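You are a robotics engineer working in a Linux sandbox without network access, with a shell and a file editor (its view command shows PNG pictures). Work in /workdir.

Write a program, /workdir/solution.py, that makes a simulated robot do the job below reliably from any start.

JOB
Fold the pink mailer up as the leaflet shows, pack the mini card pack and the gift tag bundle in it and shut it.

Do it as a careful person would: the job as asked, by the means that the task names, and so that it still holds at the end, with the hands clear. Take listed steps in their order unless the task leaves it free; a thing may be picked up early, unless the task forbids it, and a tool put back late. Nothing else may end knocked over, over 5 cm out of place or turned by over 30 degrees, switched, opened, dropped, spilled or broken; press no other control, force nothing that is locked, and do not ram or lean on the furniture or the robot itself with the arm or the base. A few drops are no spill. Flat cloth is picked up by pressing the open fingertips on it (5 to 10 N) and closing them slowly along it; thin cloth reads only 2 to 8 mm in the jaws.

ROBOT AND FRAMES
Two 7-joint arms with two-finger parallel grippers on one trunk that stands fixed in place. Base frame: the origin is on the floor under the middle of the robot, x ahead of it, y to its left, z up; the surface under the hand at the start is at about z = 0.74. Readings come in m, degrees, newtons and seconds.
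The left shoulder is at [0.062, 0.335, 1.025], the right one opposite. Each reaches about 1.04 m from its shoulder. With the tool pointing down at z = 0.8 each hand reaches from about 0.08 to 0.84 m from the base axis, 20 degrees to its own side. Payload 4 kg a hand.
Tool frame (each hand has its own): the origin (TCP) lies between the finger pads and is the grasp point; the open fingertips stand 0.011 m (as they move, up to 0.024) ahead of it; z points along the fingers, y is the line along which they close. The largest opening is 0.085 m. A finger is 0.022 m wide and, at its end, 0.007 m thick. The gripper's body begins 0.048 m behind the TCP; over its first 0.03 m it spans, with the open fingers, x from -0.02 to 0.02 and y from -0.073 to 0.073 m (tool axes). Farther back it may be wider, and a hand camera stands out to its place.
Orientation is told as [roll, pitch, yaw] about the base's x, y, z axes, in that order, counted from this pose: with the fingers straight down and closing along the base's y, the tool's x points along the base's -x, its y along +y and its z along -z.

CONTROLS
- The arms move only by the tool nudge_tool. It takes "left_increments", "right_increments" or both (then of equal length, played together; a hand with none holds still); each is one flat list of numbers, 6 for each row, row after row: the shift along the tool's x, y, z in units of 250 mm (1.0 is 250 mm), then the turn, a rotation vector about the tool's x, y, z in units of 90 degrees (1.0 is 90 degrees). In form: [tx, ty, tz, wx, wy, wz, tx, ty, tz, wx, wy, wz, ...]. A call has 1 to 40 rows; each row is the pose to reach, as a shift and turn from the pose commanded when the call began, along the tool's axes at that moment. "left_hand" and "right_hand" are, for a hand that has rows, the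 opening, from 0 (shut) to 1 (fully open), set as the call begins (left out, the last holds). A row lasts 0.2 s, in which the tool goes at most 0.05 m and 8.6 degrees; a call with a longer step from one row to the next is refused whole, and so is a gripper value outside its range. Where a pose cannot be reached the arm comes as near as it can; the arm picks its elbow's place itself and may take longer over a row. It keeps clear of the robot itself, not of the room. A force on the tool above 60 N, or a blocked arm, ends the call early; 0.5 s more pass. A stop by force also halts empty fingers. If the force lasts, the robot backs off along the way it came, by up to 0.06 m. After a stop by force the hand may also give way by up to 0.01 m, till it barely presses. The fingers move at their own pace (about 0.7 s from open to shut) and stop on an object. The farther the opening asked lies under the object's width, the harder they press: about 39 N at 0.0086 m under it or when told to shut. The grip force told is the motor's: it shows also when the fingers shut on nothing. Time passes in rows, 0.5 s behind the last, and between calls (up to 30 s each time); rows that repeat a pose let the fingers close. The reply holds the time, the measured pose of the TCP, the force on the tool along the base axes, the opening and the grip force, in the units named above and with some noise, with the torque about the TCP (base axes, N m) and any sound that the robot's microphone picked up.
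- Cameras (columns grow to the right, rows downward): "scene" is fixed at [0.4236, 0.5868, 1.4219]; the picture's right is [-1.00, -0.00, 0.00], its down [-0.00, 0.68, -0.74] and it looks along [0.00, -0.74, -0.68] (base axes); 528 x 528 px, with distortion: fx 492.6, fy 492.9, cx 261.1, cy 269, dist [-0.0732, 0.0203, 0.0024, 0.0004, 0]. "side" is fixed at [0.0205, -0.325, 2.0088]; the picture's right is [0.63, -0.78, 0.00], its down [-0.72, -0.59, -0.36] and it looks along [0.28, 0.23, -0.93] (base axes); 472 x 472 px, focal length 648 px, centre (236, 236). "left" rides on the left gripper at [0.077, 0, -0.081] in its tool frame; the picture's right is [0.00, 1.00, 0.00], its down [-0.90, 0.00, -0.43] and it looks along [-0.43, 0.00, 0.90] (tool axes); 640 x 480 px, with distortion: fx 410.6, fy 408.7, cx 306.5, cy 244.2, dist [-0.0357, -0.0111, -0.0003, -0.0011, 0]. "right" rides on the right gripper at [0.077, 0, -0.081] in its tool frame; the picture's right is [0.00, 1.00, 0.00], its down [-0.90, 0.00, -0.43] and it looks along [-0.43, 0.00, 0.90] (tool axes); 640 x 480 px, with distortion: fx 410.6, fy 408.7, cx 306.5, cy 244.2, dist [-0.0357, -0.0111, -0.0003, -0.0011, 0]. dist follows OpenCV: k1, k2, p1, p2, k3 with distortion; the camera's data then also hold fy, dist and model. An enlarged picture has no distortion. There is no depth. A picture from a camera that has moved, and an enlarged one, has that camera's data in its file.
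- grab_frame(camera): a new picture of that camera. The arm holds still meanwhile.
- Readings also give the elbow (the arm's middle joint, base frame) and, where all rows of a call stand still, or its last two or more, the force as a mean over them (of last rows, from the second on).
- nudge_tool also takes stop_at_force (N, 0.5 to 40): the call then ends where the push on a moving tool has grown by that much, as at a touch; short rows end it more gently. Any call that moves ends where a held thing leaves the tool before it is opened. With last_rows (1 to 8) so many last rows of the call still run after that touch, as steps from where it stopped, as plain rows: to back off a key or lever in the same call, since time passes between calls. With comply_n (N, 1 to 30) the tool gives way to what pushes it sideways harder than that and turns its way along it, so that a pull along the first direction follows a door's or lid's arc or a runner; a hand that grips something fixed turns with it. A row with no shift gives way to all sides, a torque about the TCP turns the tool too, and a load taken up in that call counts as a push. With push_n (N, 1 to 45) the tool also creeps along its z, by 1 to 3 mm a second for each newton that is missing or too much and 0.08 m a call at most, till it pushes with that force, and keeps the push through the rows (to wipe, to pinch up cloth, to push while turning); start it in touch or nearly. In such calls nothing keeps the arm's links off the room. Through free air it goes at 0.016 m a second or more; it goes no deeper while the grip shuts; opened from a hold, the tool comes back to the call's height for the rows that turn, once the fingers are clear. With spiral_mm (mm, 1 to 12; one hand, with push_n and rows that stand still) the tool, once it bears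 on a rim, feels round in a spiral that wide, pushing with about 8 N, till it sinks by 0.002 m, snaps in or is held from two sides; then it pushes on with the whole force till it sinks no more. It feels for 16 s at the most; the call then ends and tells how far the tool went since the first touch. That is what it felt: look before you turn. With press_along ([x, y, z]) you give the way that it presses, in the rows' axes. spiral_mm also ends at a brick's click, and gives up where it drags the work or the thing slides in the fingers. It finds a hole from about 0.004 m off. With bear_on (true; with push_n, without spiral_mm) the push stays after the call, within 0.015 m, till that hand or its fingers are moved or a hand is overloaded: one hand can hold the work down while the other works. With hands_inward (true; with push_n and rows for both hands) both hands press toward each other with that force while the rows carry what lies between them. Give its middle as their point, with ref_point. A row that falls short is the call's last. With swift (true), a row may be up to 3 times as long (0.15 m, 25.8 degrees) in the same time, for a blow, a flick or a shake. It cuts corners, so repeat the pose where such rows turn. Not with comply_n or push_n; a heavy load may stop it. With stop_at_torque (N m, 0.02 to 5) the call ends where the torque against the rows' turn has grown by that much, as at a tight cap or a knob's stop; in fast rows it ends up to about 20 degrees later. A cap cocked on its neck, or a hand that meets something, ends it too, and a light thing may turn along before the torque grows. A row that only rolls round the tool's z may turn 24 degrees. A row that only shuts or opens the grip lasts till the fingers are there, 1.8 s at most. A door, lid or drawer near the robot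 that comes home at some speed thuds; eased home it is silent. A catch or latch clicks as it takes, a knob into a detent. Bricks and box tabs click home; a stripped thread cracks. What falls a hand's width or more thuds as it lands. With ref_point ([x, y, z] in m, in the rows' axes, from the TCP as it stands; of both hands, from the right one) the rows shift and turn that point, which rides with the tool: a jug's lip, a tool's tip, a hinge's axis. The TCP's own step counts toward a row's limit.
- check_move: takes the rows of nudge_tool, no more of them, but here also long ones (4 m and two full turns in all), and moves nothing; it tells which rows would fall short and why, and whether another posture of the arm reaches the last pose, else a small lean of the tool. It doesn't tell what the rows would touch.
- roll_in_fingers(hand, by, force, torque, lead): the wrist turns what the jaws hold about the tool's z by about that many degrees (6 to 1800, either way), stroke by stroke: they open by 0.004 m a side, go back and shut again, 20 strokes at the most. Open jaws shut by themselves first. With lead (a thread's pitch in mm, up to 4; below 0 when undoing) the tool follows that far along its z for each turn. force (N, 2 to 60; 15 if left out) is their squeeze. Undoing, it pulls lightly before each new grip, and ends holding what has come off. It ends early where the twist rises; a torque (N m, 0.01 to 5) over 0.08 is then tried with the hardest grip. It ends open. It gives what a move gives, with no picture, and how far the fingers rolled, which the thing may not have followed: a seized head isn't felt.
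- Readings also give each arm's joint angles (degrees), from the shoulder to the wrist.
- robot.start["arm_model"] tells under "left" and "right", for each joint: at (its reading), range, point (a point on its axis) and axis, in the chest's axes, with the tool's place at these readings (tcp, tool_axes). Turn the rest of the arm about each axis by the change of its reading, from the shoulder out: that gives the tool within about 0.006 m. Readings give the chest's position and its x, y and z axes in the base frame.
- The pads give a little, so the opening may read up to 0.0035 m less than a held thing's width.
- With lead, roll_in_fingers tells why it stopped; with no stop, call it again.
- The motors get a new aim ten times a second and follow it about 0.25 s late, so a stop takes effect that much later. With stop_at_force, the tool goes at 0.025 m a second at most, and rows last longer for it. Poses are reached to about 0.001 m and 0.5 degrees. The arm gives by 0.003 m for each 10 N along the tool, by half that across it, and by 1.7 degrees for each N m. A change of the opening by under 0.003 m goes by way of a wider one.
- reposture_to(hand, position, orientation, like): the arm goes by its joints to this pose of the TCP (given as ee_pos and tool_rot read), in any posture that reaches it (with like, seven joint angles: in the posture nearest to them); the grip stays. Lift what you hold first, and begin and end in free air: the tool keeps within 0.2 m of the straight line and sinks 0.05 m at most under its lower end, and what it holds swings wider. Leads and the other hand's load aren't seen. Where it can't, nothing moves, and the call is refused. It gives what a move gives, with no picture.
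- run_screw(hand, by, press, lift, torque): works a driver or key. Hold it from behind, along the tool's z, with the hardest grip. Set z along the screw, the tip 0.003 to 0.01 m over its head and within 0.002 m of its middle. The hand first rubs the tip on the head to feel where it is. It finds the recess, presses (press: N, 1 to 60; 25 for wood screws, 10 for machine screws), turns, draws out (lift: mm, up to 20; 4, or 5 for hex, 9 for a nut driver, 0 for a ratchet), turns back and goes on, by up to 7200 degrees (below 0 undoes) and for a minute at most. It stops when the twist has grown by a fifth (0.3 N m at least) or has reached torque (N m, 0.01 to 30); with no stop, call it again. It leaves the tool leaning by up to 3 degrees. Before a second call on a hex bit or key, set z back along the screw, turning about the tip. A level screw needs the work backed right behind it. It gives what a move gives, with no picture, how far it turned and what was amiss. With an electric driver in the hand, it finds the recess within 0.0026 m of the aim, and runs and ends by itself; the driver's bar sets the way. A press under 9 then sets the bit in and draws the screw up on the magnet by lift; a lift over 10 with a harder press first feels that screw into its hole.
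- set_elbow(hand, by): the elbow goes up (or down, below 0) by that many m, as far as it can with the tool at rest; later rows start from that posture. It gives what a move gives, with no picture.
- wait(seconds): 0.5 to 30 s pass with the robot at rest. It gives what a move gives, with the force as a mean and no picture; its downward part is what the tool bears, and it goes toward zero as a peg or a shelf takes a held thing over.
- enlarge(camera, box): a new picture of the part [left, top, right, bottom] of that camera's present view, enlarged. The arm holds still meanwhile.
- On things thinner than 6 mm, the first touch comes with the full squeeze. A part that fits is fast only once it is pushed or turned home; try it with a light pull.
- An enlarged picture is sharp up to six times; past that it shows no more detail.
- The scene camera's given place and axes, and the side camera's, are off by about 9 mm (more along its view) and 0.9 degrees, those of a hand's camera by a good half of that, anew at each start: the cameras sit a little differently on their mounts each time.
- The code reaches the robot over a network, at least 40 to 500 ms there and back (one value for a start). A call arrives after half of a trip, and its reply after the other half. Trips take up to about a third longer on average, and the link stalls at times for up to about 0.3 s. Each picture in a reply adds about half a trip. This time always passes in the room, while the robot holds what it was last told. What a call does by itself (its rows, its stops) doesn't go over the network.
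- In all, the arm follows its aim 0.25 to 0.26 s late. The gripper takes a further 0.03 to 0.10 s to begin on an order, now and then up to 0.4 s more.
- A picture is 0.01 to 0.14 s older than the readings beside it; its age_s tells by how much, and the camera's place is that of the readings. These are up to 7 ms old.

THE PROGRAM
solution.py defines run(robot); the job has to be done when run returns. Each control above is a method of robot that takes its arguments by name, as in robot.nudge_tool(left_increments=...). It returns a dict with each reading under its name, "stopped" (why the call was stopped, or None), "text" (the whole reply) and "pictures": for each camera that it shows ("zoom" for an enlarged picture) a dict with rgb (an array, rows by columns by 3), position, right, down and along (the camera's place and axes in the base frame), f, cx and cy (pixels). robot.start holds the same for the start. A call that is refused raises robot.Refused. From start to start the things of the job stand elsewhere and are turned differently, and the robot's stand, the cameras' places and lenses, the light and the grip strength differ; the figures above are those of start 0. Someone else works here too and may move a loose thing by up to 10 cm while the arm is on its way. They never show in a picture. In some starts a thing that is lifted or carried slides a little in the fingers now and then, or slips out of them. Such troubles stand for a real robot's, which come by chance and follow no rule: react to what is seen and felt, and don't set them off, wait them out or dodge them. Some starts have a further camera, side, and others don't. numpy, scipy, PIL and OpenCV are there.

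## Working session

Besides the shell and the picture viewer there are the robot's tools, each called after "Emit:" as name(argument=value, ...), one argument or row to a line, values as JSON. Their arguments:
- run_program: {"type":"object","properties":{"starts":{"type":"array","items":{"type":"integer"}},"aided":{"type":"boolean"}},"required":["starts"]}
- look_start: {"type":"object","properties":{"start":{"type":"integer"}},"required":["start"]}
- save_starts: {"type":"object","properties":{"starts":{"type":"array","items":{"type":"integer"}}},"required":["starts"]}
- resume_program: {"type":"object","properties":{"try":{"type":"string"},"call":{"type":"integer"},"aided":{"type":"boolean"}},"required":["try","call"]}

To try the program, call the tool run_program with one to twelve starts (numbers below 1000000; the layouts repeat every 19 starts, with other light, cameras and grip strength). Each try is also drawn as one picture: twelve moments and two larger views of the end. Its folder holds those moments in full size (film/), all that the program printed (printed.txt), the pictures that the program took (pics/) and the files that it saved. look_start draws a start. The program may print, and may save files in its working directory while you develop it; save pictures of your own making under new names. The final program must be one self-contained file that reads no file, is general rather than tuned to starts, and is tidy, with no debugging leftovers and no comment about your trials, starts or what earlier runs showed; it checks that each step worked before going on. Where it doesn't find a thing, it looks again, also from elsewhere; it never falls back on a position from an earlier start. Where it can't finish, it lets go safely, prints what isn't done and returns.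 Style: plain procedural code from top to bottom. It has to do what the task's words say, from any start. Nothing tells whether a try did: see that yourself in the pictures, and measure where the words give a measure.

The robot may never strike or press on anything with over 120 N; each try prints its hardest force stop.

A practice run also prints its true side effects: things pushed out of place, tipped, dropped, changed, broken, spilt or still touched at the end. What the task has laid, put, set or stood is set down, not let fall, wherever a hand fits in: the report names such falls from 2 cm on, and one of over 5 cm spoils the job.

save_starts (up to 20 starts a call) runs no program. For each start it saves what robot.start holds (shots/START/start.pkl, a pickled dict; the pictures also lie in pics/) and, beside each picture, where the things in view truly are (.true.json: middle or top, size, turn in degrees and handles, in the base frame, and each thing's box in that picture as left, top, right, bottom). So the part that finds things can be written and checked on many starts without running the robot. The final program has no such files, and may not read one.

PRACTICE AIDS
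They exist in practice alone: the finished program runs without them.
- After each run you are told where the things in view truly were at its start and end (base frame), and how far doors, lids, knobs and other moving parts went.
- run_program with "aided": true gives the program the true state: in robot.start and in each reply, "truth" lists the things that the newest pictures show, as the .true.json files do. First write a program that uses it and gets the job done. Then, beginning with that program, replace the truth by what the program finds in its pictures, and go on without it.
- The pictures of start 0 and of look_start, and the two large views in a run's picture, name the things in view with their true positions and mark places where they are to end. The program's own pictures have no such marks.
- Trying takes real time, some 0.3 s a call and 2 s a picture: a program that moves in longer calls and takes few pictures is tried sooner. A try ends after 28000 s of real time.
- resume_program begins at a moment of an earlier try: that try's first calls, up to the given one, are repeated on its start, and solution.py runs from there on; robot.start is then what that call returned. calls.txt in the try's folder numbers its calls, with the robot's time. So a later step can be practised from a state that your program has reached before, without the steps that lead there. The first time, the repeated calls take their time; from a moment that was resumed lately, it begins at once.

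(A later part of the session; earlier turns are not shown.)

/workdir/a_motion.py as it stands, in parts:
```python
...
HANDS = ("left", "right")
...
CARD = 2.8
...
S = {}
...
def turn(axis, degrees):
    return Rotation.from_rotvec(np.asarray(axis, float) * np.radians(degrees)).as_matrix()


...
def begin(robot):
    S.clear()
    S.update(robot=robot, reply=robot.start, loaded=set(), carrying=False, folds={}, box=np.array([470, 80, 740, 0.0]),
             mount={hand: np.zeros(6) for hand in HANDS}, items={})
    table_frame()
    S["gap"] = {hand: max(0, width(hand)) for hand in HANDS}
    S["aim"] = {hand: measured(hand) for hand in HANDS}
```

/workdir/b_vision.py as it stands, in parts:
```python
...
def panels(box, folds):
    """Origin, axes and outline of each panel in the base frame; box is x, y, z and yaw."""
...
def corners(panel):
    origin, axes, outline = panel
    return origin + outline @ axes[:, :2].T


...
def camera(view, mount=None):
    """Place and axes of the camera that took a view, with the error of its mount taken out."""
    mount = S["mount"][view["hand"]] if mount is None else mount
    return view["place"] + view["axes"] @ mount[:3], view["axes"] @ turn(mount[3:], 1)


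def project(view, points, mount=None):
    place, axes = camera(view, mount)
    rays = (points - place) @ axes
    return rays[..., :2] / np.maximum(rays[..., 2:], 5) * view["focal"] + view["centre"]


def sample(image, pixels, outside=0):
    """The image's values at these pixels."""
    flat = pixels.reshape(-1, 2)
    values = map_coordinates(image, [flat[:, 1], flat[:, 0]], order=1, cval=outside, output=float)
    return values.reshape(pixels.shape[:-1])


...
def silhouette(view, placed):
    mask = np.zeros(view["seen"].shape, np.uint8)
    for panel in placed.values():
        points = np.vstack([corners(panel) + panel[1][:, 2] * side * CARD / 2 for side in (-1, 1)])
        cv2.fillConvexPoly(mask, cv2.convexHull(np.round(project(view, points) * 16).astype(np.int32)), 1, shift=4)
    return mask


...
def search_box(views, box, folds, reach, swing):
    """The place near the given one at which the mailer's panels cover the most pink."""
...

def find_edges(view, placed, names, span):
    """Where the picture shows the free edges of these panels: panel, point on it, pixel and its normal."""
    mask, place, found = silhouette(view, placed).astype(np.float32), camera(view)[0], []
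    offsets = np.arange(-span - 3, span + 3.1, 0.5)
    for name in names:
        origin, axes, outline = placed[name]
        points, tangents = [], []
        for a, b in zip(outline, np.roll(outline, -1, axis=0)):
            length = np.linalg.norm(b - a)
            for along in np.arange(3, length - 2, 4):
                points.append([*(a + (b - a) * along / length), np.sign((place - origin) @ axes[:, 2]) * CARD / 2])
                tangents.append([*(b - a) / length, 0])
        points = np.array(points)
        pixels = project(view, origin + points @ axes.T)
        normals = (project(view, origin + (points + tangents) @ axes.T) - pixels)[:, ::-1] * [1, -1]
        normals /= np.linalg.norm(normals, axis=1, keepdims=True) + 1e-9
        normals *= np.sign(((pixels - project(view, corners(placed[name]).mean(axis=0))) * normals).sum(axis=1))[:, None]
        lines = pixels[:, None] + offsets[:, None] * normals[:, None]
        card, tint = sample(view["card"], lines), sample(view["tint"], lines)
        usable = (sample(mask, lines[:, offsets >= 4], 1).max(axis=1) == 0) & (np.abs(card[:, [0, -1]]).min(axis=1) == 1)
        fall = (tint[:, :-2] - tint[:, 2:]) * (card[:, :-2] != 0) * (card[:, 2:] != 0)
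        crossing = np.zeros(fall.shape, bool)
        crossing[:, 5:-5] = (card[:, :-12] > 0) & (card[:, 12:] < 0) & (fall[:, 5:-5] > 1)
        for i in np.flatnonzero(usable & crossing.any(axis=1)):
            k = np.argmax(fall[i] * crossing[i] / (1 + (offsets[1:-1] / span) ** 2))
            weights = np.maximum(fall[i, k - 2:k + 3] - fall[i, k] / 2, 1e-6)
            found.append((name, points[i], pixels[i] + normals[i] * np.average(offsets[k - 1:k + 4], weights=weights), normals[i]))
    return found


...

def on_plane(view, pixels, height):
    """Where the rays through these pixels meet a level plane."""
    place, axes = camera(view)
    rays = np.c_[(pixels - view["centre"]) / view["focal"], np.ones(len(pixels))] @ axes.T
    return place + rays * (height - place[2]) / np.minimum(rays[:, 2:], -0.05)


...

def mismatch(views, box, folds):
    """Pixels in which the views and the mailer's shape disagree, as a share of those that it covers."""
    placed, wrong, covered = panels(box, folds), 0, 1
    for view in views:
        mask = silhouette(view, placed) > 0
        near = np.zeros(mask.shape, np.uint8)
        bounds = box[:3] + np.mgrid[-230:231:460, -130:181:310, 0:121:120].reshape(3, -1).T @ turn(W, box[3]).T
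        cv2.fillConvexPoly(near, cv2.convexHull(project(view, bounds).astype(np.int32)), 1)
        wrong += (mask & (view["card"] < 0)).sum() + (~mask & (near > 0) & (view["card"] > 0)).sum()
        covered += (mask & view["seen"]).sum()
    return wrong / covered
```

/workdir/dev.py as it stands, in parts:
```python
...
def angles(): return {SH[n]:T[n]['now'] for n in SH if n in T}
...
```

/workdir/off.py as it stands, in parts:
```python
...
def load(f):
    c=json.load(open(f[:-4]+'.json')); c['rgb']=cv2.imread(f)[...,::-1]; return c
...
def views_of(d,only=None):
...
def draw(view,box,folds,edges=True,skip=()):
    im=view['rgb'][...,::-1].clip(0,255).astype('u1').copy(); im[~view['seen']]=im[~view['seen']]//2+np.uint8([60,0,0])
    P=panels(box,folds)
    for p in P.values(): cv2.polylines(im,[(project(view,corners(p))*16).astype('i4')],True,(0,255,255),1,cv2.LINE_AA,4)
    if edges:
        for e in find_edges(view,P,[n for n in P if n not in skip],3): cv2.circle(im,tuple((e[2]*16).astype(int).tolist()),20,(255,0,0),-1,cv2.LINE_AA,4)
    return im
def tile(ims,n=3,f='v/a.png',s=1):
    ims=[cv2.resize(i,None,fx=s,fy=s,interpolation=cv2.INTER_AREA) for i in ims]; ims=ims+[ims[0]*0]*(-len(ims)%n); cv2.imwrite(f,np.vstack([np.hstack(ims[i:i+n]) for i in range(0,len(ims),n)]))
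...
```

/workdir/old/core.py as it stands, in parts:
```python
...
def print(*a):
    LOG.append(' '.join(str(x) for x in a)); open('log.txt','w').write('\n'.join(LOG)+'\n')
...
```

```bash
cd /workdir && ls runs | tail -12; cat runs/047_start5/log.txt; cat geo.py | head -130
```

```text
045_start1
045_start12
045_start15
045_start25
045_start29
046_start1
046_start16
046_start6
046_start7
047_start10
047_start16
047_start5
2 3s get_ready l[-19 16 -43 94 11 75 154] r[-19 16 -44 94 11 75 154]
8 7s survey box[478.5 -42.3 740.0 -85.9] err[3.2 -1.0 -0.1] foot 748 [[561.6 260.6 758.0 -24.0 0.9] [519.0 -377.8 758.0 172.5 0.8]]
14 23s pick mini card pack w54.5 [265.0 564.0 21.0 156.0 0.0 -0.0] l[7 45 0 93 0 42 17] r[-2 29 -41 76 19 81 142]
21 39s get_ready l[-18 15 -42 93 10 76 154] r[-19 16 -43 94 11 75 154]
25 48s drag [0.0 60.0] [-43.0 58.0] -8.0 -> [450.0 -0.0 740.0 -90.0]
28 50s square_up box[444.5 5.5 740.0 -92.3] err[2.2 -1.5 -1.1] l[4 40 -36 65 16 91 124] r[4 40 -35 64 15 91 124]
30 55s get_ready l[-19 16 -44 94 11 75 153] r[-19 16 -43 94 11 75 154]
55 98s calibrate box[442.9 7.0 740.1 -91.1] err[0.7 -0.1 0.2] [[3.1 -2.7 -5.7 0.1 -0.1 -0.2] [3.7 -0.6 9.5 -0.1 0.3 -0.2]] l[-11 20 -26 95 10 67 146] r[-9 18 -24 98 8 66 141]
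58 102s locate lr box[442.8 7.1 740.1 -91.1] err[0.6 -0.0 0.2] mis 0.011  | true 
69 120s start_front_wall l[-4 52 -41 104 8 21 152] r[34 39 -20 110 12 38 119]
72 122s locate lr box[441.6 8.2 740.1 -90.8] err[0.3 0.2 0.2] mis 0.011 front=11 | true 
87 153s raise_back_wall l[-33 42 -54 121 19 26 153] r[-6 74 -6 58 -58 91 5]
89 155s locate l box[433.9 18.9 740.1 -88.1] err[0.6 0.1 0.1] mis 0.014 front=13 back=44 | true B=45 lid=2 Rw=2
 95 175s  L[179.3 -10.9 2.8][0 21 -1] F[0.5 -1.6 34.8] R[48.1 22.7 25.7][180 25 0] F[-0.2 1.9 14.0] B=150 lid=1 Lfe=1 Lbe=-36 Li=1 Rbe=-36 Rw=1
98 183s overfold_back_wall l[-32 45 -49 123 32 24 142] r[-4 23 -10 105 -14 53 95]
101 192s get_ready l[-19 15 -44 92 11 77 154] r[-18 15 -43 92 10 77 154]
107 196s locate lr box[432.3 19.8 740.1 -88.5] err[0.5 0.3 0.1] mis 0.141 front=13 back=95 | true lid=1 Lbe=-16 Rbe=-16 Rw=1
114 220s  L[61.4 20.0 7.7][0 53 -4] F[-0.2 0.2 25.8] R[33.8 -18.5 22.1][0 0 -21] F[0.5 -0.4 9.1] F=153 B=88 Lfe=-51 Lbe=-16 Rfe=-51 Rbe=-16
116 224s raise_front_wall l[-42 80 -59 120 44 8 151] r[-7 22 -37 118 6 40 145]
118 226s locate r box[433.3 19.2 740.1 -87.9] err[0.3 0.2 0.1] mis 0.088 front=86 back=89 | true F=91 B=88 Lfe=-26 Lbe=-16 Rbe=-16 Rw=1
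123 242s fold_ears right l[-42 80 -59 120 44 8 151] r[-47 68 -79 115 50 42 133]
125 244s locate r box[433.4 18.4 740.1 -87.7] err[0.4 -0.6 0.2] mis 0.046 front=81 back=68 RfrontE=32 RbackE=92 | true F=82 B=70 Lfe=-26 Lbe=-16 Rfe=86 Rbe=89 Rw=1
128 250s grip_front_wall right l[-42 80 -59 120 44 8 151] r[0 42 -39 123 25 8 40]
132 254s locate l box[435.6 18.5 740.1 -88.2] err[0.2 0.1 0.1] mis 0.055 front=80 back=76 RfrontE=32 RbackE=92 | true F=87 B=72 Lfe=-26 Rfe=86 Rbe=89 Rw=1
137 272s fold_ears left l[-13 34 -5 121 129 -43 50] r[0 42 -39 123 25 8 40]
140 278s straighten_back_wall l[4 28 9 107 150 -55 17] r[0 42 -39 123 25 8 40]
142 280s locate l box[435.7 18.2 740.1 -88.2] err[-0.2 -0.1 0.3] mis 0.124 front=80 back=82 LfrontE=16 LbackE=88 RfrontE=32 RbackE=92 | true F=87 B=87 lid=1 Lfe=88 Lbe=91 Lw=1 Rfe=86 Rbe=88 Rw=1
151 294s raise_side left l[-12 42 1 121 124 -37 62] r[0 42 -39 123 25 8 40]
   ! 159 ['heard: click click']
161 314s roll_side left l[17 23 26 122 133 -51 41] r[0 42 -39 123 25 8 40]
166 320s locate lr box[435.9 18.8 740.1 -88.2] err[0.5 -0.1 0.1] mis 0.095 front=84 back=81 LfrontE=16 LbackE=88 RfrontE=32 RbackE=92 | true Lfe=89 Lbe=89 Lo=90 Lt=84 Li=95 Lw=1 Rbe=88 Rw=1
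169 328s grip_front_wall left l[52 38 39 130 93 -44 -34] r[-30 58 -78 86 32 76 124]
171 329s locate r box[437.2 19.3 740.1 -87.8] err[0.3 0.3 -0.2] mis 0.082 front=84 back=81 LfrontE=16 LbackE=88 RfrontE=32 RbackE=92 | true F=87 B=85 Lfe=89 Lbe=89 Lo=90 Lt=84 Li=95 Lw=1 Rfe=86 Rbe=88 Rw=1
180 342s raise_side right l[52 38 39 130 93 -44 -35] r[-48 72 -71 116 58 41 134]
   ! 188 ['heard: click click']
190 362s roll_side right l[52 38 39 130 93 -44 -35] r[-44 54 -81 116 44 47 128]
195 383s get_ready l[-20 15 -44 92 11 77 154] r[-19 15 -44 92 11 77 154]
198 385s locate lr box[437.0 19.9 740.1 -87.3] err[0.4 0.2 0.5] mis 0.088 front=84 back=88 LfrontE=16 LbackE=88 RfrontE=32 RbackE=92 | true Lbe=89 Lo=90 Lt=84 Li=95 Lw=1 Rbe=89 Ro=90 Rt=89 Ri=90 Rw=1
205 400s pick gift tag bundle w48.0 [374.0 528.0 21.0 188.0 -0.0 -0.0] l[-22 15 -37 103 10 66 139] r[3 41 12 102 -13 38 9]
208 412s down R[38.6 -5.7 14.6][0 -12 0] F[0.3 -0.5 0.5] g48 F=87 B=85 Lfe=89 Lt=84 Li=95 Rfe=89 Rbe=89 Ro=90 Rt=89 Ri=90
in box [40.1  7.4 20.8] [446.34406953 -19.77999931 760.88340214   3.5          0.61090587] {'name': 'gift tag bundle' 'centre': [0.446 -0.018 0.752] 'size': [0.084 0.048 0.018] 'yaw': 3.0 'tilt': 0 'foot_top_z': [0.743 0.761]}
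213 418s put_in gift tag bundle 38 l[-22 15 -37 103 10 66 139] r[-24 32 -55 108 16 48 137]
220 431s pick mini card pack w54.4 [385.0 559.0 20.0 157.0 -0.0 0.0] l[-6 44 0 94 0 42 30] r[-23 23 -50 98 19 68 131]
223 442s down L[35.0 -8.0 16.3][0 -12 0] F[-0.1 0.1 0.7] g54 Lbe=89 Lo=90
in box [-35.3   0.2  20.8] [ 435.54121436   55.19997034  760.88340214 -176.5           0.6450572 ] {'name': 'mini card pack' 'centre': [0.435 0.055 0.752] 'size': [0.086 0.055 0.018] 'yaw': -177.0 'tilt': 0 'foot_top_z': [0.743 0.761]}
228 449s put_in mini card pack 34 l[-34 29 -60 113 16 46 135] r[-23 23 -50 98 19 68 131]
231 454s get_ready l[-19 16 -44 94 11 75 153] r[-19 16 -44 94 11 75 153]
import numpy as np, cv2, pickle, functools
from scipy.spatial import cKDTree, ConvexHull
from scipy.spatial.transform import Rotation as Rot
U,V,W=np.eye(3)
def rot(axis,deg):
    a=np.array(axis,float); return Rot.from_rotvec(a/np.linalg.norm(a)*np.radians(deg)).as_matrix()
def tip_ahead(gap): return np.sqrt(57.5**2-(gap/2-5.7)**2)-33.2
def prism(poly,x0,x1,d=2.5):
    poly=np.array(poly,float); E=[]
    for a,b in zip(poly,np.roll(poly,-1,0)):
        n=int(np.linalg.norm(b-a)/d)+1; E+=[a+(b-a)*i/n for i in range(n)]
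    E=np.array(E); xs=np.linspace(x0,x1,int((x1-x0)/d)+2)
    P=[np.c_[np.full(len(E),x),E] for x in xs]
    lo,hi=poly.min(0),poly.max(0); g=np.array([(y,h) for y in np.arange(lo[0],hi[0],d*1.5) for h in np.arange(lo[1],hi[1],d*1.5)])
    g=g[[cv2.pointPolygonTest(poly.astype('f4'),(float(a),float(b)),False)>0 for a,b in g]]
    if len(g): P+=[np.c_[np.full(len(g),x),g] for x in (x0,x1)]
    return np.vstack(P)
def link(a,b,r=6):
    c=np.array([(np.cos(t),np.sin(t)) for t in np.arange(0,6.28,0.785)])*r; p=np.vstack([c+a,c+b]); return p[ConvexHull(p).vertices]
def cyl(r,h0,h1,d=7):
    t=np.arange(0,6.283,d/r); return np.vstack([np.c_[r*np.cos(t),r*np.sin(t),np.full(len(t),h)] for h in np.linspace(h0,h1,int((h1-h0)/d)+2)])
@functools.lru_cache(200)
def cloud(gap):
    """parts, in tool axes from the fingertip centre"""
    g=gap/2; t=tip_ahead(gap); out={}
    k=np.array([np.interp(gap,[0,42,85],[55,62,64]),np.interp(gap,[0,42,85],[66,78,92])+t])
    for s,n in((1,'+'),(-1,'-')):
        m=np.array([1,s,1])
        out['pad'+n]=np.vstack([prism([(g,0),(g+7,0),(g+7,38),(g,38)],-11,11,1.5),prism([(g+7,6.5),(g+13,6.5),(g+13,38),(g+7,38)],-8,8,2)])*m
        out['link'+n]=np.vstack([prism([(g,38),(g+14,38),(g+28,45),(g+20,53),(g,48)],-13.5,13.5),prism(link((g+7,45),(12.7,82+t)),-19.5,19.5,3),prism(link((g+25,50),k),-13.5,13.5,3)])*m
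    out['palm']=prism([(-22,50+t),(22,50+t),(42,85+t),(37,100+t),(-37,100+t),(-42,85+t)],-16,16,4)
    out['body']=np.vstack([cyl(37.5,100+t,145+t),cyl(25,100+t,101+t),cyl(46,146+t,300+t,12)])
    out['block']=prism([(-18,84+t),(18,84+t),(18,126+t),(-18,126+t)],-55,-31,4)
    c=prism([(-21,-13),(21,-13),(21,13),(-21,13)],-13,13,4)@rot(V,25.5).T+[83,0,100+t]
    out['cam']=np.vstack([c,np.linspace([37,0,128+t],[72,0,110+t],10),prism([(-46,150+t),(46,150+t),(46,185+t),(-46,185+t)],40,75,8)])
    return {n:p*[1,1,-1] for n,p in out.items()}
def hand_pts(p,R,gap): return {n:q@R.T+p for n,q in cloud(round(float(gap))).items()}
EAR=[(0,3),(46,3),(50,6),(50,41),(25,55.2),(0,57)]
WING=[(0,2.8),(10.8,4.6),(22.8,11.7),(35.6,24.6),(50,46.6),(50,80.6),(0,98.4)]
def rect(a,b,c,d): return [(a,c),(b,c),(b,d),(a,d)]
def panels(A):
    """name -> (origin, axes (columns: x, y, inner normal), polygon)"""
    a=lambda n:A.get(n,0); P={}
    P['base']=(np.array([0,0,1.4]),np.eye(3),rect(-88.3,88.3,-54,54))
    def child(name,par,o,out,poly):
        po,pR,_=P[par]; out=np.array([*out,0.]); ax=np.cross(out,W); t=np.radians(a(name))
        x=out*np.cos(t)+W*np.sin(t); n=W*np.cos(t)-out*np.sin(t); y=np.abs(ax)
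        P[name]=(po+pR@np.array([*o,0.]),pR@np.array([x,y,n]).T,poly)
    child('F','base',(0,-54),(0,-1),rect(0,59,-85,85)); child('B','base',(0,54),(0,1),rect(0,59,-85,85))
    child('lid','B',(59,0),(1,0),rect(0,104.5,-77,77))
    child('tuck','lid',(104.5,0),(1,0),[(0,-72.5),(37,-72.5),(46.6,-66.2),(53,-56.4),(53,56.4),(46.6,66.2),(37,72.5),(0,72.5)])
    for s,S in((1,'R'),(-1,'L')):
        child(S+'fe','F',(0,85*s),(0,s),EAR); child(S+'be','B',(0,85*s),(0,s),EAR); child(S+'w','lid',(0,77*s),(0,s),WING)
        child(S+'o','base',(88.3*s,0),(s,0),rect(0,59.1,-55.3,55.3)); child(S+'t',S+'o',(59.1,0),(1,0),rect(0,6.6,-51.6,51.6))
        child(S+'i',S+'t',(6.6,0),(1,0),[(0,-51.6),(57.3,-48.3),(57.3,48.3),(0,51.6)])
    return P
def pdist(Q,pan):
    o,R,poly=pan; q=(Q-o)@R; poly=np.array(poly,float); e=np.roll(poly,-1,0)-poly
    d=q[:,None,:2]-poly; t=np.clip((d*e).sum(-1)/(e*e).sum(-1),0,1); edge=np.linalg.norm(d-t[...,None]*e,axis=-1).min(1)
    cr=e[:,0]*d[...,1]-e[:,1]*d[...,0]; inside=(cr>=0).all(1)|(cr<=0).all(1)
    dz=np.abs(q[:,2])-1.4
    return np.where(inside,np.maximum(dz,-edge),np.hypot(edge,np.maximum(dz,0)))
def clear(H,A,lim=8,skip=()):
    """H: {'left':(p,R,gap)}; lists the near pairs"""
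    P=panels(A); out=[]; C={h:hand_pts(*x) for h,x in H.items()}
    for h,parts in C.items():
        for n,Q in parts.items():
            if Q[:,2].min()<lim: out.append((Q[:,2].min(),h[0]+':'+n,'table'))
            for m,pan in P.items():
                if m in skip: continue
                near=Q[np.abs((Q-pan[0])@pan[1][:,2])<lim+2]
                if len(near):
                    d=pdist(near,pan).min()
                    if d<lim: out.append((d,h[0]+':'+n,m))
    if len(C)==2:
        a,b=C.values(); names=[n for n in b for _ in b[n]]; T=cKDTree(np.vstack(list(b.values()))); best=(1e9,)
        for n,Q in a.items():
            d,i=T.query(Q,distance_upper_bound=60); j=d.argmin()
            if d[j]<min(best[0],60): best=(d[j],'hands '+n,names[i[j]])
        if best[0]<30: out.append(best)
    return ' '.join(f'{a}/{b}={d:.1f}' for d,a,b in sorted(out))
def draw(H,A,az=-60,el=25,S=1.1,size=(440,400),c=(0,10,90)):
    d=-np.array([np.cos(np.radians(el))*np.cos(np.radians(az)),np.cos(np.radians(el))*np.sin(np.radians(az)),np.sin(np.radians(el))]); r=np.array([-np.sin(np.radians(az)),np.cos(np.radians(az)),0]); dn=np.cross(d,r)
    pts=[];col=[]
    for m,(o,R,poly) in panels(A).items():
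        q=prism(poly,0,0.01,0.55); q=q[q[:,0]==0]; Q=o+q[:,1:]@R[:,:2].T; poly=np.array(poly,'f4')
        e=np.array([abs(cv2.pointPolygonTest(poly,(float(a),float(b)),True))<0.8 for a,b in q[:,1:]])
        pts.append(Q); col.append(np.where(e[:,None],[60,20,90],np.array([190,150,240])*(0.65+0.35*abs(R[:,2]@[0.3,0.5,0.8]))))
    for h,x in H.items():
        for n,Q in hand_pts(*x).items():
            for k in((0,0),(1,0),(0,1),(1,1)): pts.append(Q+r*k[0]/S+dn*k[1]/S); col.append(np.tile((200,90,0) if h=='left' else (0,110,0) ,(len(Q),1))*(0.4 if 'pad' in n else 1))
    Q=np.vstack(pts)-c; col=np.vstack(col); o=np.argsort(-Q@d); x=(Q@r*S+size[0]/2).astype(int)[o]; y=(Q@dn*S+size[1]/2).astype(int)[o]; k=(x>=0)&(x<size[0])&(y>=0)&(y<size[1])
    im=np.full((size[1],size[0],3),255,'u1'); im[y[k],x[k]]=col[o][k]; return im
S5=pickle.load(open('/workdir/shots/5/start.pkl','rb')); ARM=S5['arm_model']
def fk(h,q):
    m=ARM[h]; R=np.eye(3); t=np.zeros(3); P=[];Ax=[]
    for i in range(7):
        p=R@np.array(m['point'][i])+t; a=R@np.array(m['axis'][i]); a/=np.linalg.norm(a); P.append(p);Ax.append(a)
        r=Rot.from_rotvec(a*np.radians(q[i]-m['at'][i])).as_matrix(); R=r@R; t=r@(t-p)+p
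    return (R@np.array(m['tcp'])+t+[0,0,1.025])*1000,R@np.array(m['tool_axes']).T,(np.array(P)+[0,0,1.025])*1000,np.array(Ax)
def ik(h,p,R,q,it=40):
    q=np.array(q,float); rg=np.array(ARM[h]['range'])
    for k in range(it):
        t,Rt,P,Ax=fk(h,q); e=np.r_[(p-t)/300,Rot.from_matrix(R@Rt.T).as_rotvec()]
        J=np.r_[np.cross(Ax,t-P).T/300,Ax.T]; Ji=np.linalg.solve(J.T@J+1e-4*np.eye(7),J.T)
        push=np.clip(25-(q-rg[:,0]),0,None)-np.clip(25-(rg[:,1]-q),0,None)
        dq=np.degrees(Ji@e)+(np.eye(7)-Ji@J)@push*0.15; q=np.clip(q+dq*min(1,15/np.abs(dq).max()),rg[:,0],rg[:,1])
        if np.abs(dq).max()<0.02: break
    t,Rt,P,_=fk(h,q); return q,np.linalg.norm(p-t),np.degrees(Rot.from_matrix(R@Rt.T).magnitude()),P
def track(h,poses,x0=450,y0=0,q=None):
    """follows poses (tip,R,gap) in the box frame from the start posture"""
    B=rot(W,-90); q=np.array(ARM[h]['at']) if q is None else q; rg=np.array(ARM[h]['range']); out=[]
    for p,R,gap in poses:
        p1=B@(np.array(p,float)-R[:,2]*tip_ahead(gap))+[x0,y0,740]; R1=B@R; p0,R0,_,_=fk(h,q); w=Rot.from_matrix(R0.T@R1).as_rotvec(); n=int(max(np.linalg.norm(w)/0.2,np.linalg.norm(p1-p0)/60))+1
        for i in range(1,n+1): q,e,a,P=ik(h,p0+(p1-p0)*i/n,R0@Rot.from_rotvec(w*i/n).as_matrix(),q,12 if i<n else 40)
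        m=np.minimum(q-rg[:,0],rg[:,1]-q); out.append(f"q{np.round(q).astype(int).tolist()} margin j{m.argmin()+1} {m.min():.0f} err {e:.0f}/{a:.0f} elbow {P[3].round().astype(int).tolist()} wrist {P[5].round().astype(int).tolist()}".replace(', ',' '))
    return out,q
def hand(cam,lean=0,toward=0):
    x=np.array([np.cos(np.radians(cam)),np.sin(np.radians(cam)),0]); z=-W; t=np.radians(toward)
    return rot([-np.sin(t),np.cos(t),0],lean)@np.array([x,np.cross(z,x),z]).T
```

View /workdir/start0/pics/000_scene.png

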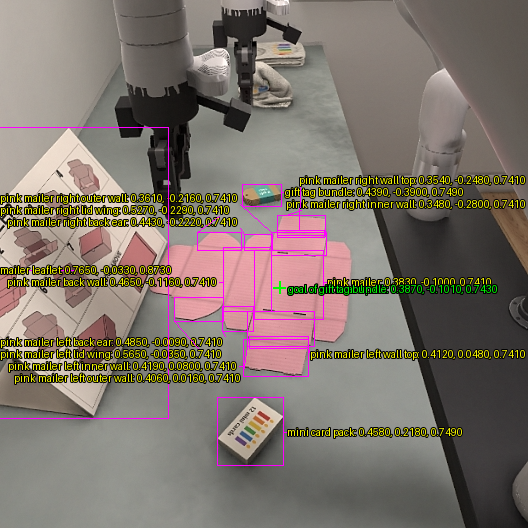

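```bash
cd /workdir && cat > t12.py <<'EOF'
exec(open('off.py').read())
N={'F':'front','B':'back','lid':'lid','tuck':'tuck'}
for s in HANDS:
    for a,b in(('fe','front ear'),('be','back ear'),('o','outer'),('t','top'),('i','inner'),('w','wing')): N[s[0].upper()+a]=s+' '+b
d='runs/047_start5'
vs=views_of(d)
print(list(vs))
tr=pickle.load(open(d+'/trace.pkl','rb'))
def truefolds(n):
    A={}
    for t in tr:
        if t['n']<=n: A.update(t['A'])
    return {N[k]:v for k,v in A.items()}
ims=[]
for n in (103,104,118,125,142,197):
    v=vs[n]; S['mount']=dict(v['t']['mount'])
    box=[t for t in tr if t['n']>=n+0][-1]['box'] if 0 else [t for t in tr if t['n']>n][0]['box'] 
    for t in tr:
        if t['n']>=n and t['n']<=n+4: box=t['box']
    im=draw(v,box,truefolds(n)); c=v['card']
    im[(c>0)&(cv2.erode((c>0).astype('u1'),np.ones((3,3)))==0)]=(0,160,0)
    ims.append(im)
tile(ims,2)
EOF
python3 t12.py
```

```text
[4, 5, 7, 8, 10, 27, 28, 35, 37, 39, 41, 43, 46, 48, 50, 52, 54, 57, 58, 71, 72, 89, 103, 104, 106, 107, 118, 125, 132, 142, 165, 166, 171, 197, 198, 201, 212, 216, 227, 233, 234, 236, 237, 239, 240]
```

View /workdir/v/a.png

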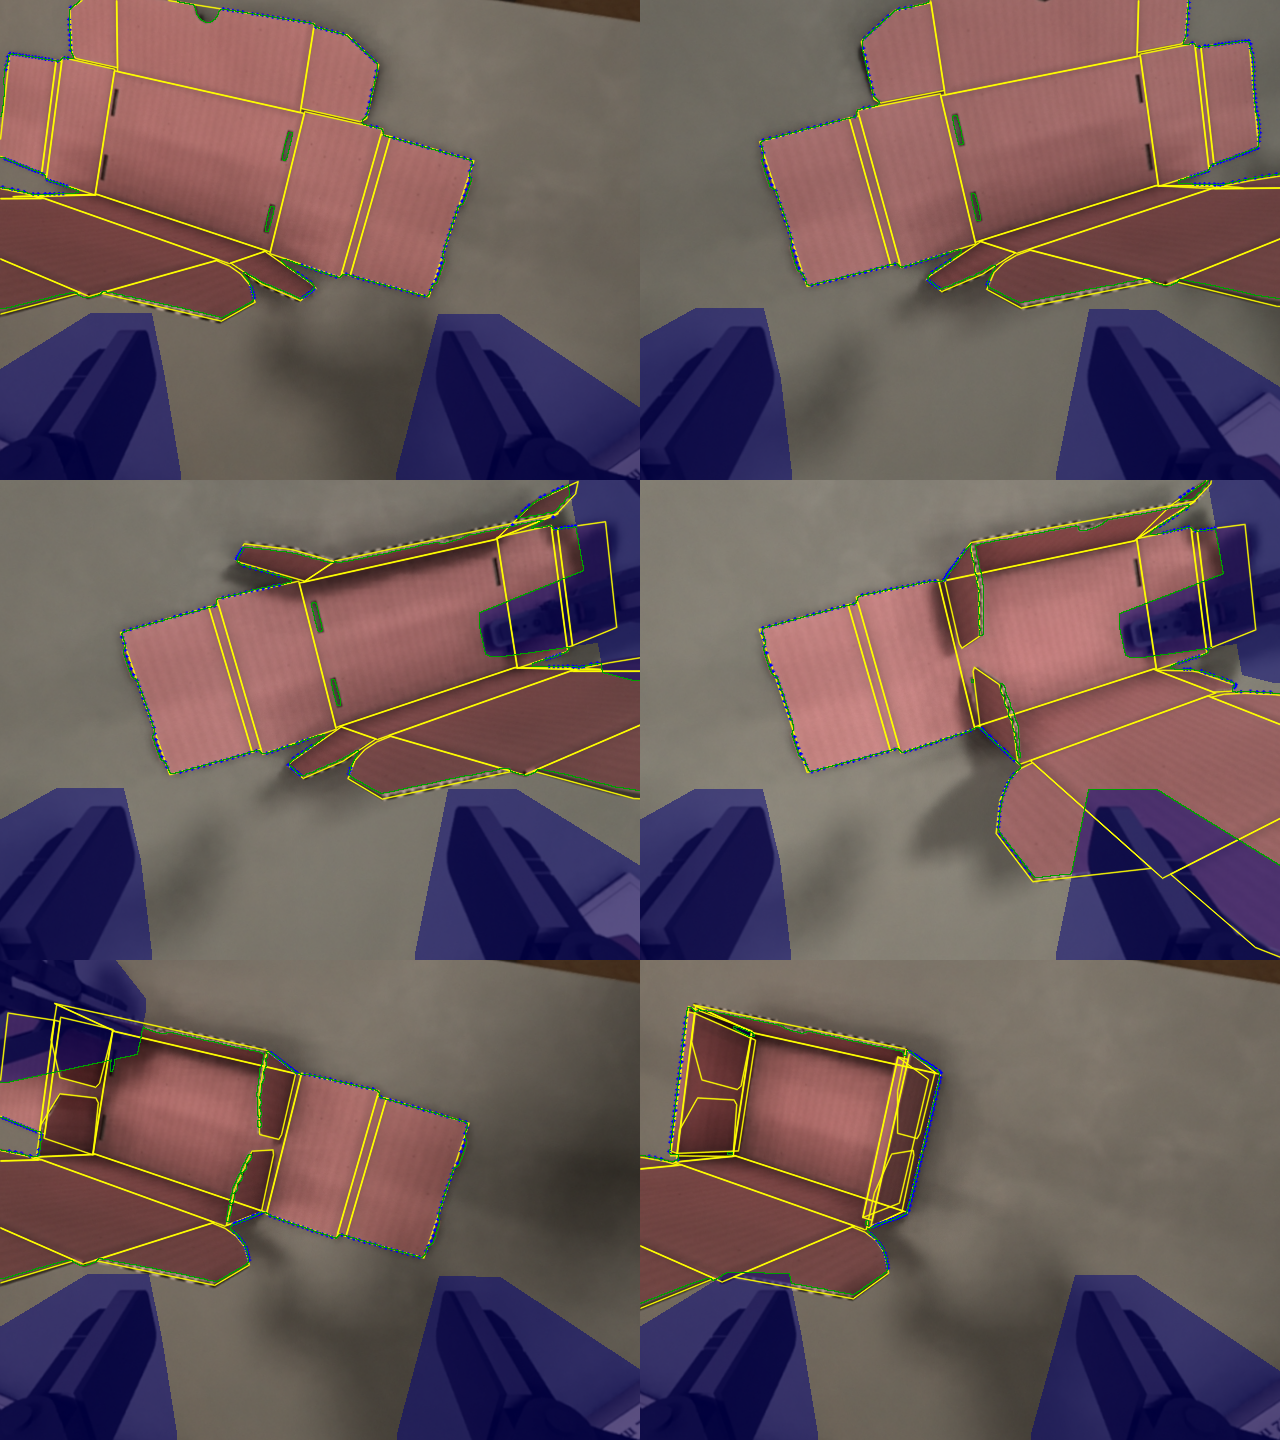

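```bash
cd /workdir && cp b_vision.py old/b_vision_047.py && cp c_find.py old/c_find_047.py && cp c_ops.py old/c_ops_047.py && python3 - <<'EOF'
s=open('b_vision.py').read()
a=s.index('def find_edges'); b=s.index('def on_plane')
new='''def in_sight(placed, place, points):
    """Which of these points no panel hides from a camera."""
    clear = np.ones(len(points), bool)
    for origin, axes, outline in placed.values():
        eye, ends = (place - origin) @ axes, (points - origin) @ axes
        for i in np.flatnonzero(ends[:, 2] * np.sign(eye[2]) < -2):
            hit = ends[i] + (eye - ends[i]) * ends[i, 2] / (ends[i, 2] - eye[2])
            clear[i] &= cv2.pointPolygonTest(outline.astype(np.float32), (float(hit[0]), float(hit[1])), False) < 0
    return clear


def find_edges(view, placed, span):
    """Where the picture shows the panels' edges: panel, point on it, pixel and its normal."""
    mask, place, found = silhouette(view, placed).astype(np.float32), camera(view)[0], []
    offsets = np.arange(-span - 3, span + 3.1, 0.5)
    for index, (name, (origin, axes, outline)) in enumerate(placed.items()):
        points, tangents = [], []
        for a, b in zip(outline, np.roll(outline, -1, axis=0)):
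            length = np.linalg.norm(b - a)
            for along in np.arange(3, length - 2, 4):
                points.append([*(a + (b - a) * along / length), np.sign((place - origin) @ axes[:, 2]) * CARD / 2])
                tangents.append([*(b - a) / length, 0])
        points = np.array(points)
        pixels = project(view, origin + points @ axes.T)
        normals = (project(view, origin + (points + tangents) @ axes.T) - pixels)[:, ::-1] * [1, -1]
        normals /= np.linalg.norm(normals, axis=1, keepdims=True) + 1e-9
        normals *= np.sign(((pixels - project(view, corners(placed[name]).mean(axis=0))) * normals).sum(axis=1))[:, None]
        lines = pixels[:, None] + offsets[:, None] * normals[:, None]
        card, tint = sample(view["card"], lines), sample(view["tint"], lines)
        rim = ((project(view, origin + points * [1, 1, -1] @ axes.T) - pixels) * normals).sum(axis=1)
        pale_cut = name.endswith(("ear", "wing", "tuck", "front")) & (rim > 2.5) & (points[:, 0] > 3)
        usable = (pale_cut | (sample(mask, lines[:, offsets >= 4], 1).max(axis=1) == 0)) & (np.abs(card[:, [0, -1]]).min(axis=1) == 1)
        usable[usable] = in_sight(placed, place, origin + points[usable] @ axes.T)
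        fall = (tint[:, :-2] - tint[:, 2:]) * (card[:, :-2] != 0) * (card[:, 2:] != 0)
        crossing = np.zeros(fall.shape, bool)
        crossing[:, 5:-5] = (card[:, :-12] > 0) & (np.minimum(card[:, 9:-3], card[:, 12:]) < 0) & (fall[:, 5:-5] > 1)
        for i in np.flatnonzero(usable & crossing.any(axis=1)):
            k = np.argmax(fall[i] * crossing[i] / (1 + (offsets[1:-1] / span) ** 2))
            weights = np.maximum(fall[i, k - 2:k + 3] - fall[i, k] / 2, 1e-6)
            found.append((index, points[i], pixels[i] + normals[i] * np.average(offsets[k - 1:k + 4], weights=weights), normals[i]))
    return [np.array(column) for column in zip(*found)]


def fit_box(views, box, folds, mounts=(), spans=(14, 8, 4, 3)):
    """Fit the mailer's place, its folds and the named camera mounts to the edges in the views."""
    first = np.r_[box[[0, 1, 3]], list(folds.values()), np.ravel([S["mount"][hand] for hand in mounts])]
    prior = np.r_[first[:3 + len(folds)], np.zeros(6 * len(mounts))]
    slack = np.r_[30, 30, 15, [4] * len(folds), [2, 2, 2, 0.2, 0.2, 0.2] * len(mounts)]

    def unpack(x):
        for i, hand in enumerate(mounts):
            S["mount"][hand] = x[3 + len(folds) + 6 * i:][:6].copy()
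        return np.array([x[0], x[1], box[2], x[2]]), dict(zip(folds, x[3:]))

    def misses(x):
        placed = panels(*unpack(x)).values()
        result = []
        for view, (index, points, pixels, normals) in edges:
            origins, axes = (np.array([panel[i] for panel in placed])[index] for i in (0, 1))
            result.append(((project(view, origins + np.einsum("nij,nj->ni", axes, points)) - pixels) * normals).sum(axis=1))
        return np.concatenate(result + [(x - prior) / slack])

    x, count = first, 0
    for span in spans:
        placed = panels(*unpack(x))
        edges = [(view, find_edges(view, placed, span)) for view in views]
        edges = [(view, found) for view, found in edges if found]
        if not edges:
            return *unpack(first), 0
        fit = least_squares(misses, x, loss="cauchy", f_scale=span / 5, x_scale=slack, max_nfev=15)
        x, count = fit.x, int((np.abs(fit.fun[:-len(x)]) < 1.5).sum())
    return *unpack(x), count


def fit_folded(views, box, folds, unsure):
    """Place and folds of a partly folded mailer; the unsure folds may be far from the given angles."""
    fitted = dict(folds)
    for name in unsure:
        fitted[name] = min(np.arange(-40, 125, 4.0), key=lambda angle: min(abs(angle - folds[name]), 30) / 4000
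                           + mismatch(views, box, {**fitted, name: angle}))
    return fit_box(views, box, fitted)


'''
s=s[:a]+new+s[b:]
s=s.replace('''        wrong += (mask & (view["card"] < 0)).sum() + (~mask & (near > 0) & (view["card"] > 0)).sum()''','''        wrong += (mask & (packed == 0) & (view["card"] < 0)).sum() + (~mask & (near > 0) & (view["card"] > 0)).sum()''')
s=s.replace('''        near = np.zeros(mask.shape, np.uint8)
        bounds = box[:3] + np.mgrid[-230:231:460, -130:181:310, 0:121:120].reshape(3, -1).T @ turn(W, box[3]).T
        cv2.fillConvexPoly(near, cv2.convexHull(project(view, bounds).astype(np.int32)), 1)
''','''        near = block(view, box, (-230, 230), (-130, 180), (0, 120))
        packed = block(view, box, (-78, 78), (-52, 52), (3, 21)) * bool(S["packed"])
''')
s=s.replace('''def mismatch(''','''def block(view, box, *ranges):
    """The pixels covered by a block that stands square to the mailer."""
    mask = np.zeros(view["seen"].shape, np.uint8)
    points = box[:3] + np.reshape(np.meshgrid(*ranges), (3, -1)).T @ turn(W, box[3]).T
    return cv2.fillConvexPoly(mask, cv2.convexHull(project(view, points).astype(np.int32)), 1)


def mismatch(''')
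open('b_vision.py','w').write(s)
s=open('a_motion.py').read().replace('items={})','items={}, packed=[])'); open('a_motion.py','w').write(s)
s=open('off.py').read()
s=s.replace("for e in find_edges(view,P,[n for n in P if n not in skip],3)","for e in zip(*find_edges(view,P,3))")
s+='''
S['packed']=[]
N={'F':'front','B':'back','lid':'lid','tuck':'tuck'}
for s_ in HANDS:
    for a_,b_ in(('fe','front ear'),('be','back ear'),('o','outer'),('t','top'),('i','inner'),('w','wing')): N[s_[0].upper()+a_]=s_+' '+b_
SHORT={v:k for k,v in N.items()}
def truefolds(d,n):
    A={}
    for t in pickle.load(open(d+'/trace.pkl','rb')):
        if t['n']<=n: A.update(t['A'])
    return {N[k]:v for k,v in A.items()}
'''
open('off.py','w').write(s)
EOF
cat > t12.py <<'EOF'
exec(open('off.py').read())
d='runs/047_start5'
vs=views_of(d)
tr=pickle.load(open(d+'/trace.pkl','rb'))
E={}
def ears(h,e,a): return {k+' '+j+' ear':a for k in h for j in e}
def side(h): return {h+p:90 for p in(' outer',' top',' inner')}
L,R=['left'],['right']
steps=[((71,72),dict(front=14),['front']),((89,),dict(back=47,lid=0),['back']),((103,104),dict(back=85,**ears(HANDS,['back'],-16)),['back']),
((118,),dict(front=88,**ears(HANDS,['front'],-24)),['front','back']),((125,),ears(R,['front','back'],88),['back','front','right front ear','right back ear']),((132,),{},['back']),
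((142,),dict(back=87,**ears(L,['front','back'],88)),['back','left front ear','left back ear']),((165,166),side('left'),['back','left outer']),((171,),{},['back']),((197,198),side('right'),['back','right outer']),((233,234),{},['back'])]
for ns,new,unsure in steps:
    V_=[vs[n] for n in ns]; S['mount']=dict(V_[0]['t']['mount']); box=V_[0]['t']['box']; E.update(new); S['packed']=[1] if ns[0]>200 else []
    t=time.time(); box=search_box(V_,box,E,12,6); box,E,c=fit_folded(V_,box,E,unsure); tf=truefolds(d,ns[-1])
    print(ns,box.round(1),c,f'mis {mismatch(V_,box,E):.3f} {time.time()-t:.1f}s',' '.join(f'{SHORT[k]}={v:.0f}/{tf.get(k,0):.0f}' for k,v in E.items()))
EOF
python3 t12.py
```

```text
(71, 72) [441.6   8.2 740.1 -90.8] 473 mis 0.011 0.4s F=11/11
(89,) [433.9  18.9 740.1 -88.2] 205 mis 0.011 0.3s F=13/13 B=45/45 lid=2/2
(103, 104) [432.3  19.7 740.1 -88.6] 400 mis 0.027 0.4s F=14/13 B=89/89 lid=1/1 Lbe=-17/-16 Rbe=-17/-16
(118,) [433.4  19.4 740.1 -88. ] 205 mis 0.050 0.4s F=91/91 B=89/88 lid=0/1 Lbe=-17/-16 Rbe=-17/-16 Lfe=-27/-26 Rfe=-26/-26
(125,) [433.3  19.5 740.1 -87.7] 223 mis 0.027 0.5s F=82/82 B=70/70 lid=1/0 Lbe=-16/-16 Rbe=89/89 Lfe=-26/-26 Rfe=86/86
(132,) [435.6  18.4 740.1 -88.2] 173 mis 0.025 0.3s F=88/87 B=72/72 lid=0/0 Lbe=-17/-16 Rbe=89/89 Lfe=-27/-26 Rfe=86/86
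(142,) [435.7  18.4 740.1 -88.1] 193 mis 0.036 0.4s F=88/87 B=88/87 lid=1/1 Lbe=91/91 Rbe=90/88 Lfe=88/88 Rfe=86/86
(165, 166) [435.6  18.8 740.1 -88.1] 381 mis 0.042 0.6s F=87/87 B=85/85 lid=0/1 Lbe=64/89 Rbe=89/88 Lfe=61/89 Rfe=86/86 Lo=90/90 Lt=91/84 Li=90/95
(171,) [436.9  19.4 740.1 -87.7] 190 mis 0.033 0.4s F=87/87 B=85/85 lid=0/1 Lbe=63/89 Rbe=89/88 Lfe=61/89 Rfe=86/86 Lo=90/90 Lt=91/84 Li=90/95
(197, 198) [436.9  19.9 740.1 -87.3] 370 mis 0.045 0.8s F=87/87 B=85/85 lid=0/1 Lbe=82/89 Rbe=63/89 Lfe=61/89 Rfe=83/89 Lo=90/90 Lt=92/84 Li=90/95 Ro=90/90 Rt=97/89 Ri=90/90
(233, 234) [437.1  19.9 740.1 -87.5] 389 mis 0.043 0.6s F=87/87 B=85/85 lid=0/1 Lbe=83/89 Rbe=82/89 Lfe=65/89 Rfe=82/89 Lo=90/90 Lt=96/84 Li=90/95 Ro=89/90 Rt=98/89 Ri=89/90
```

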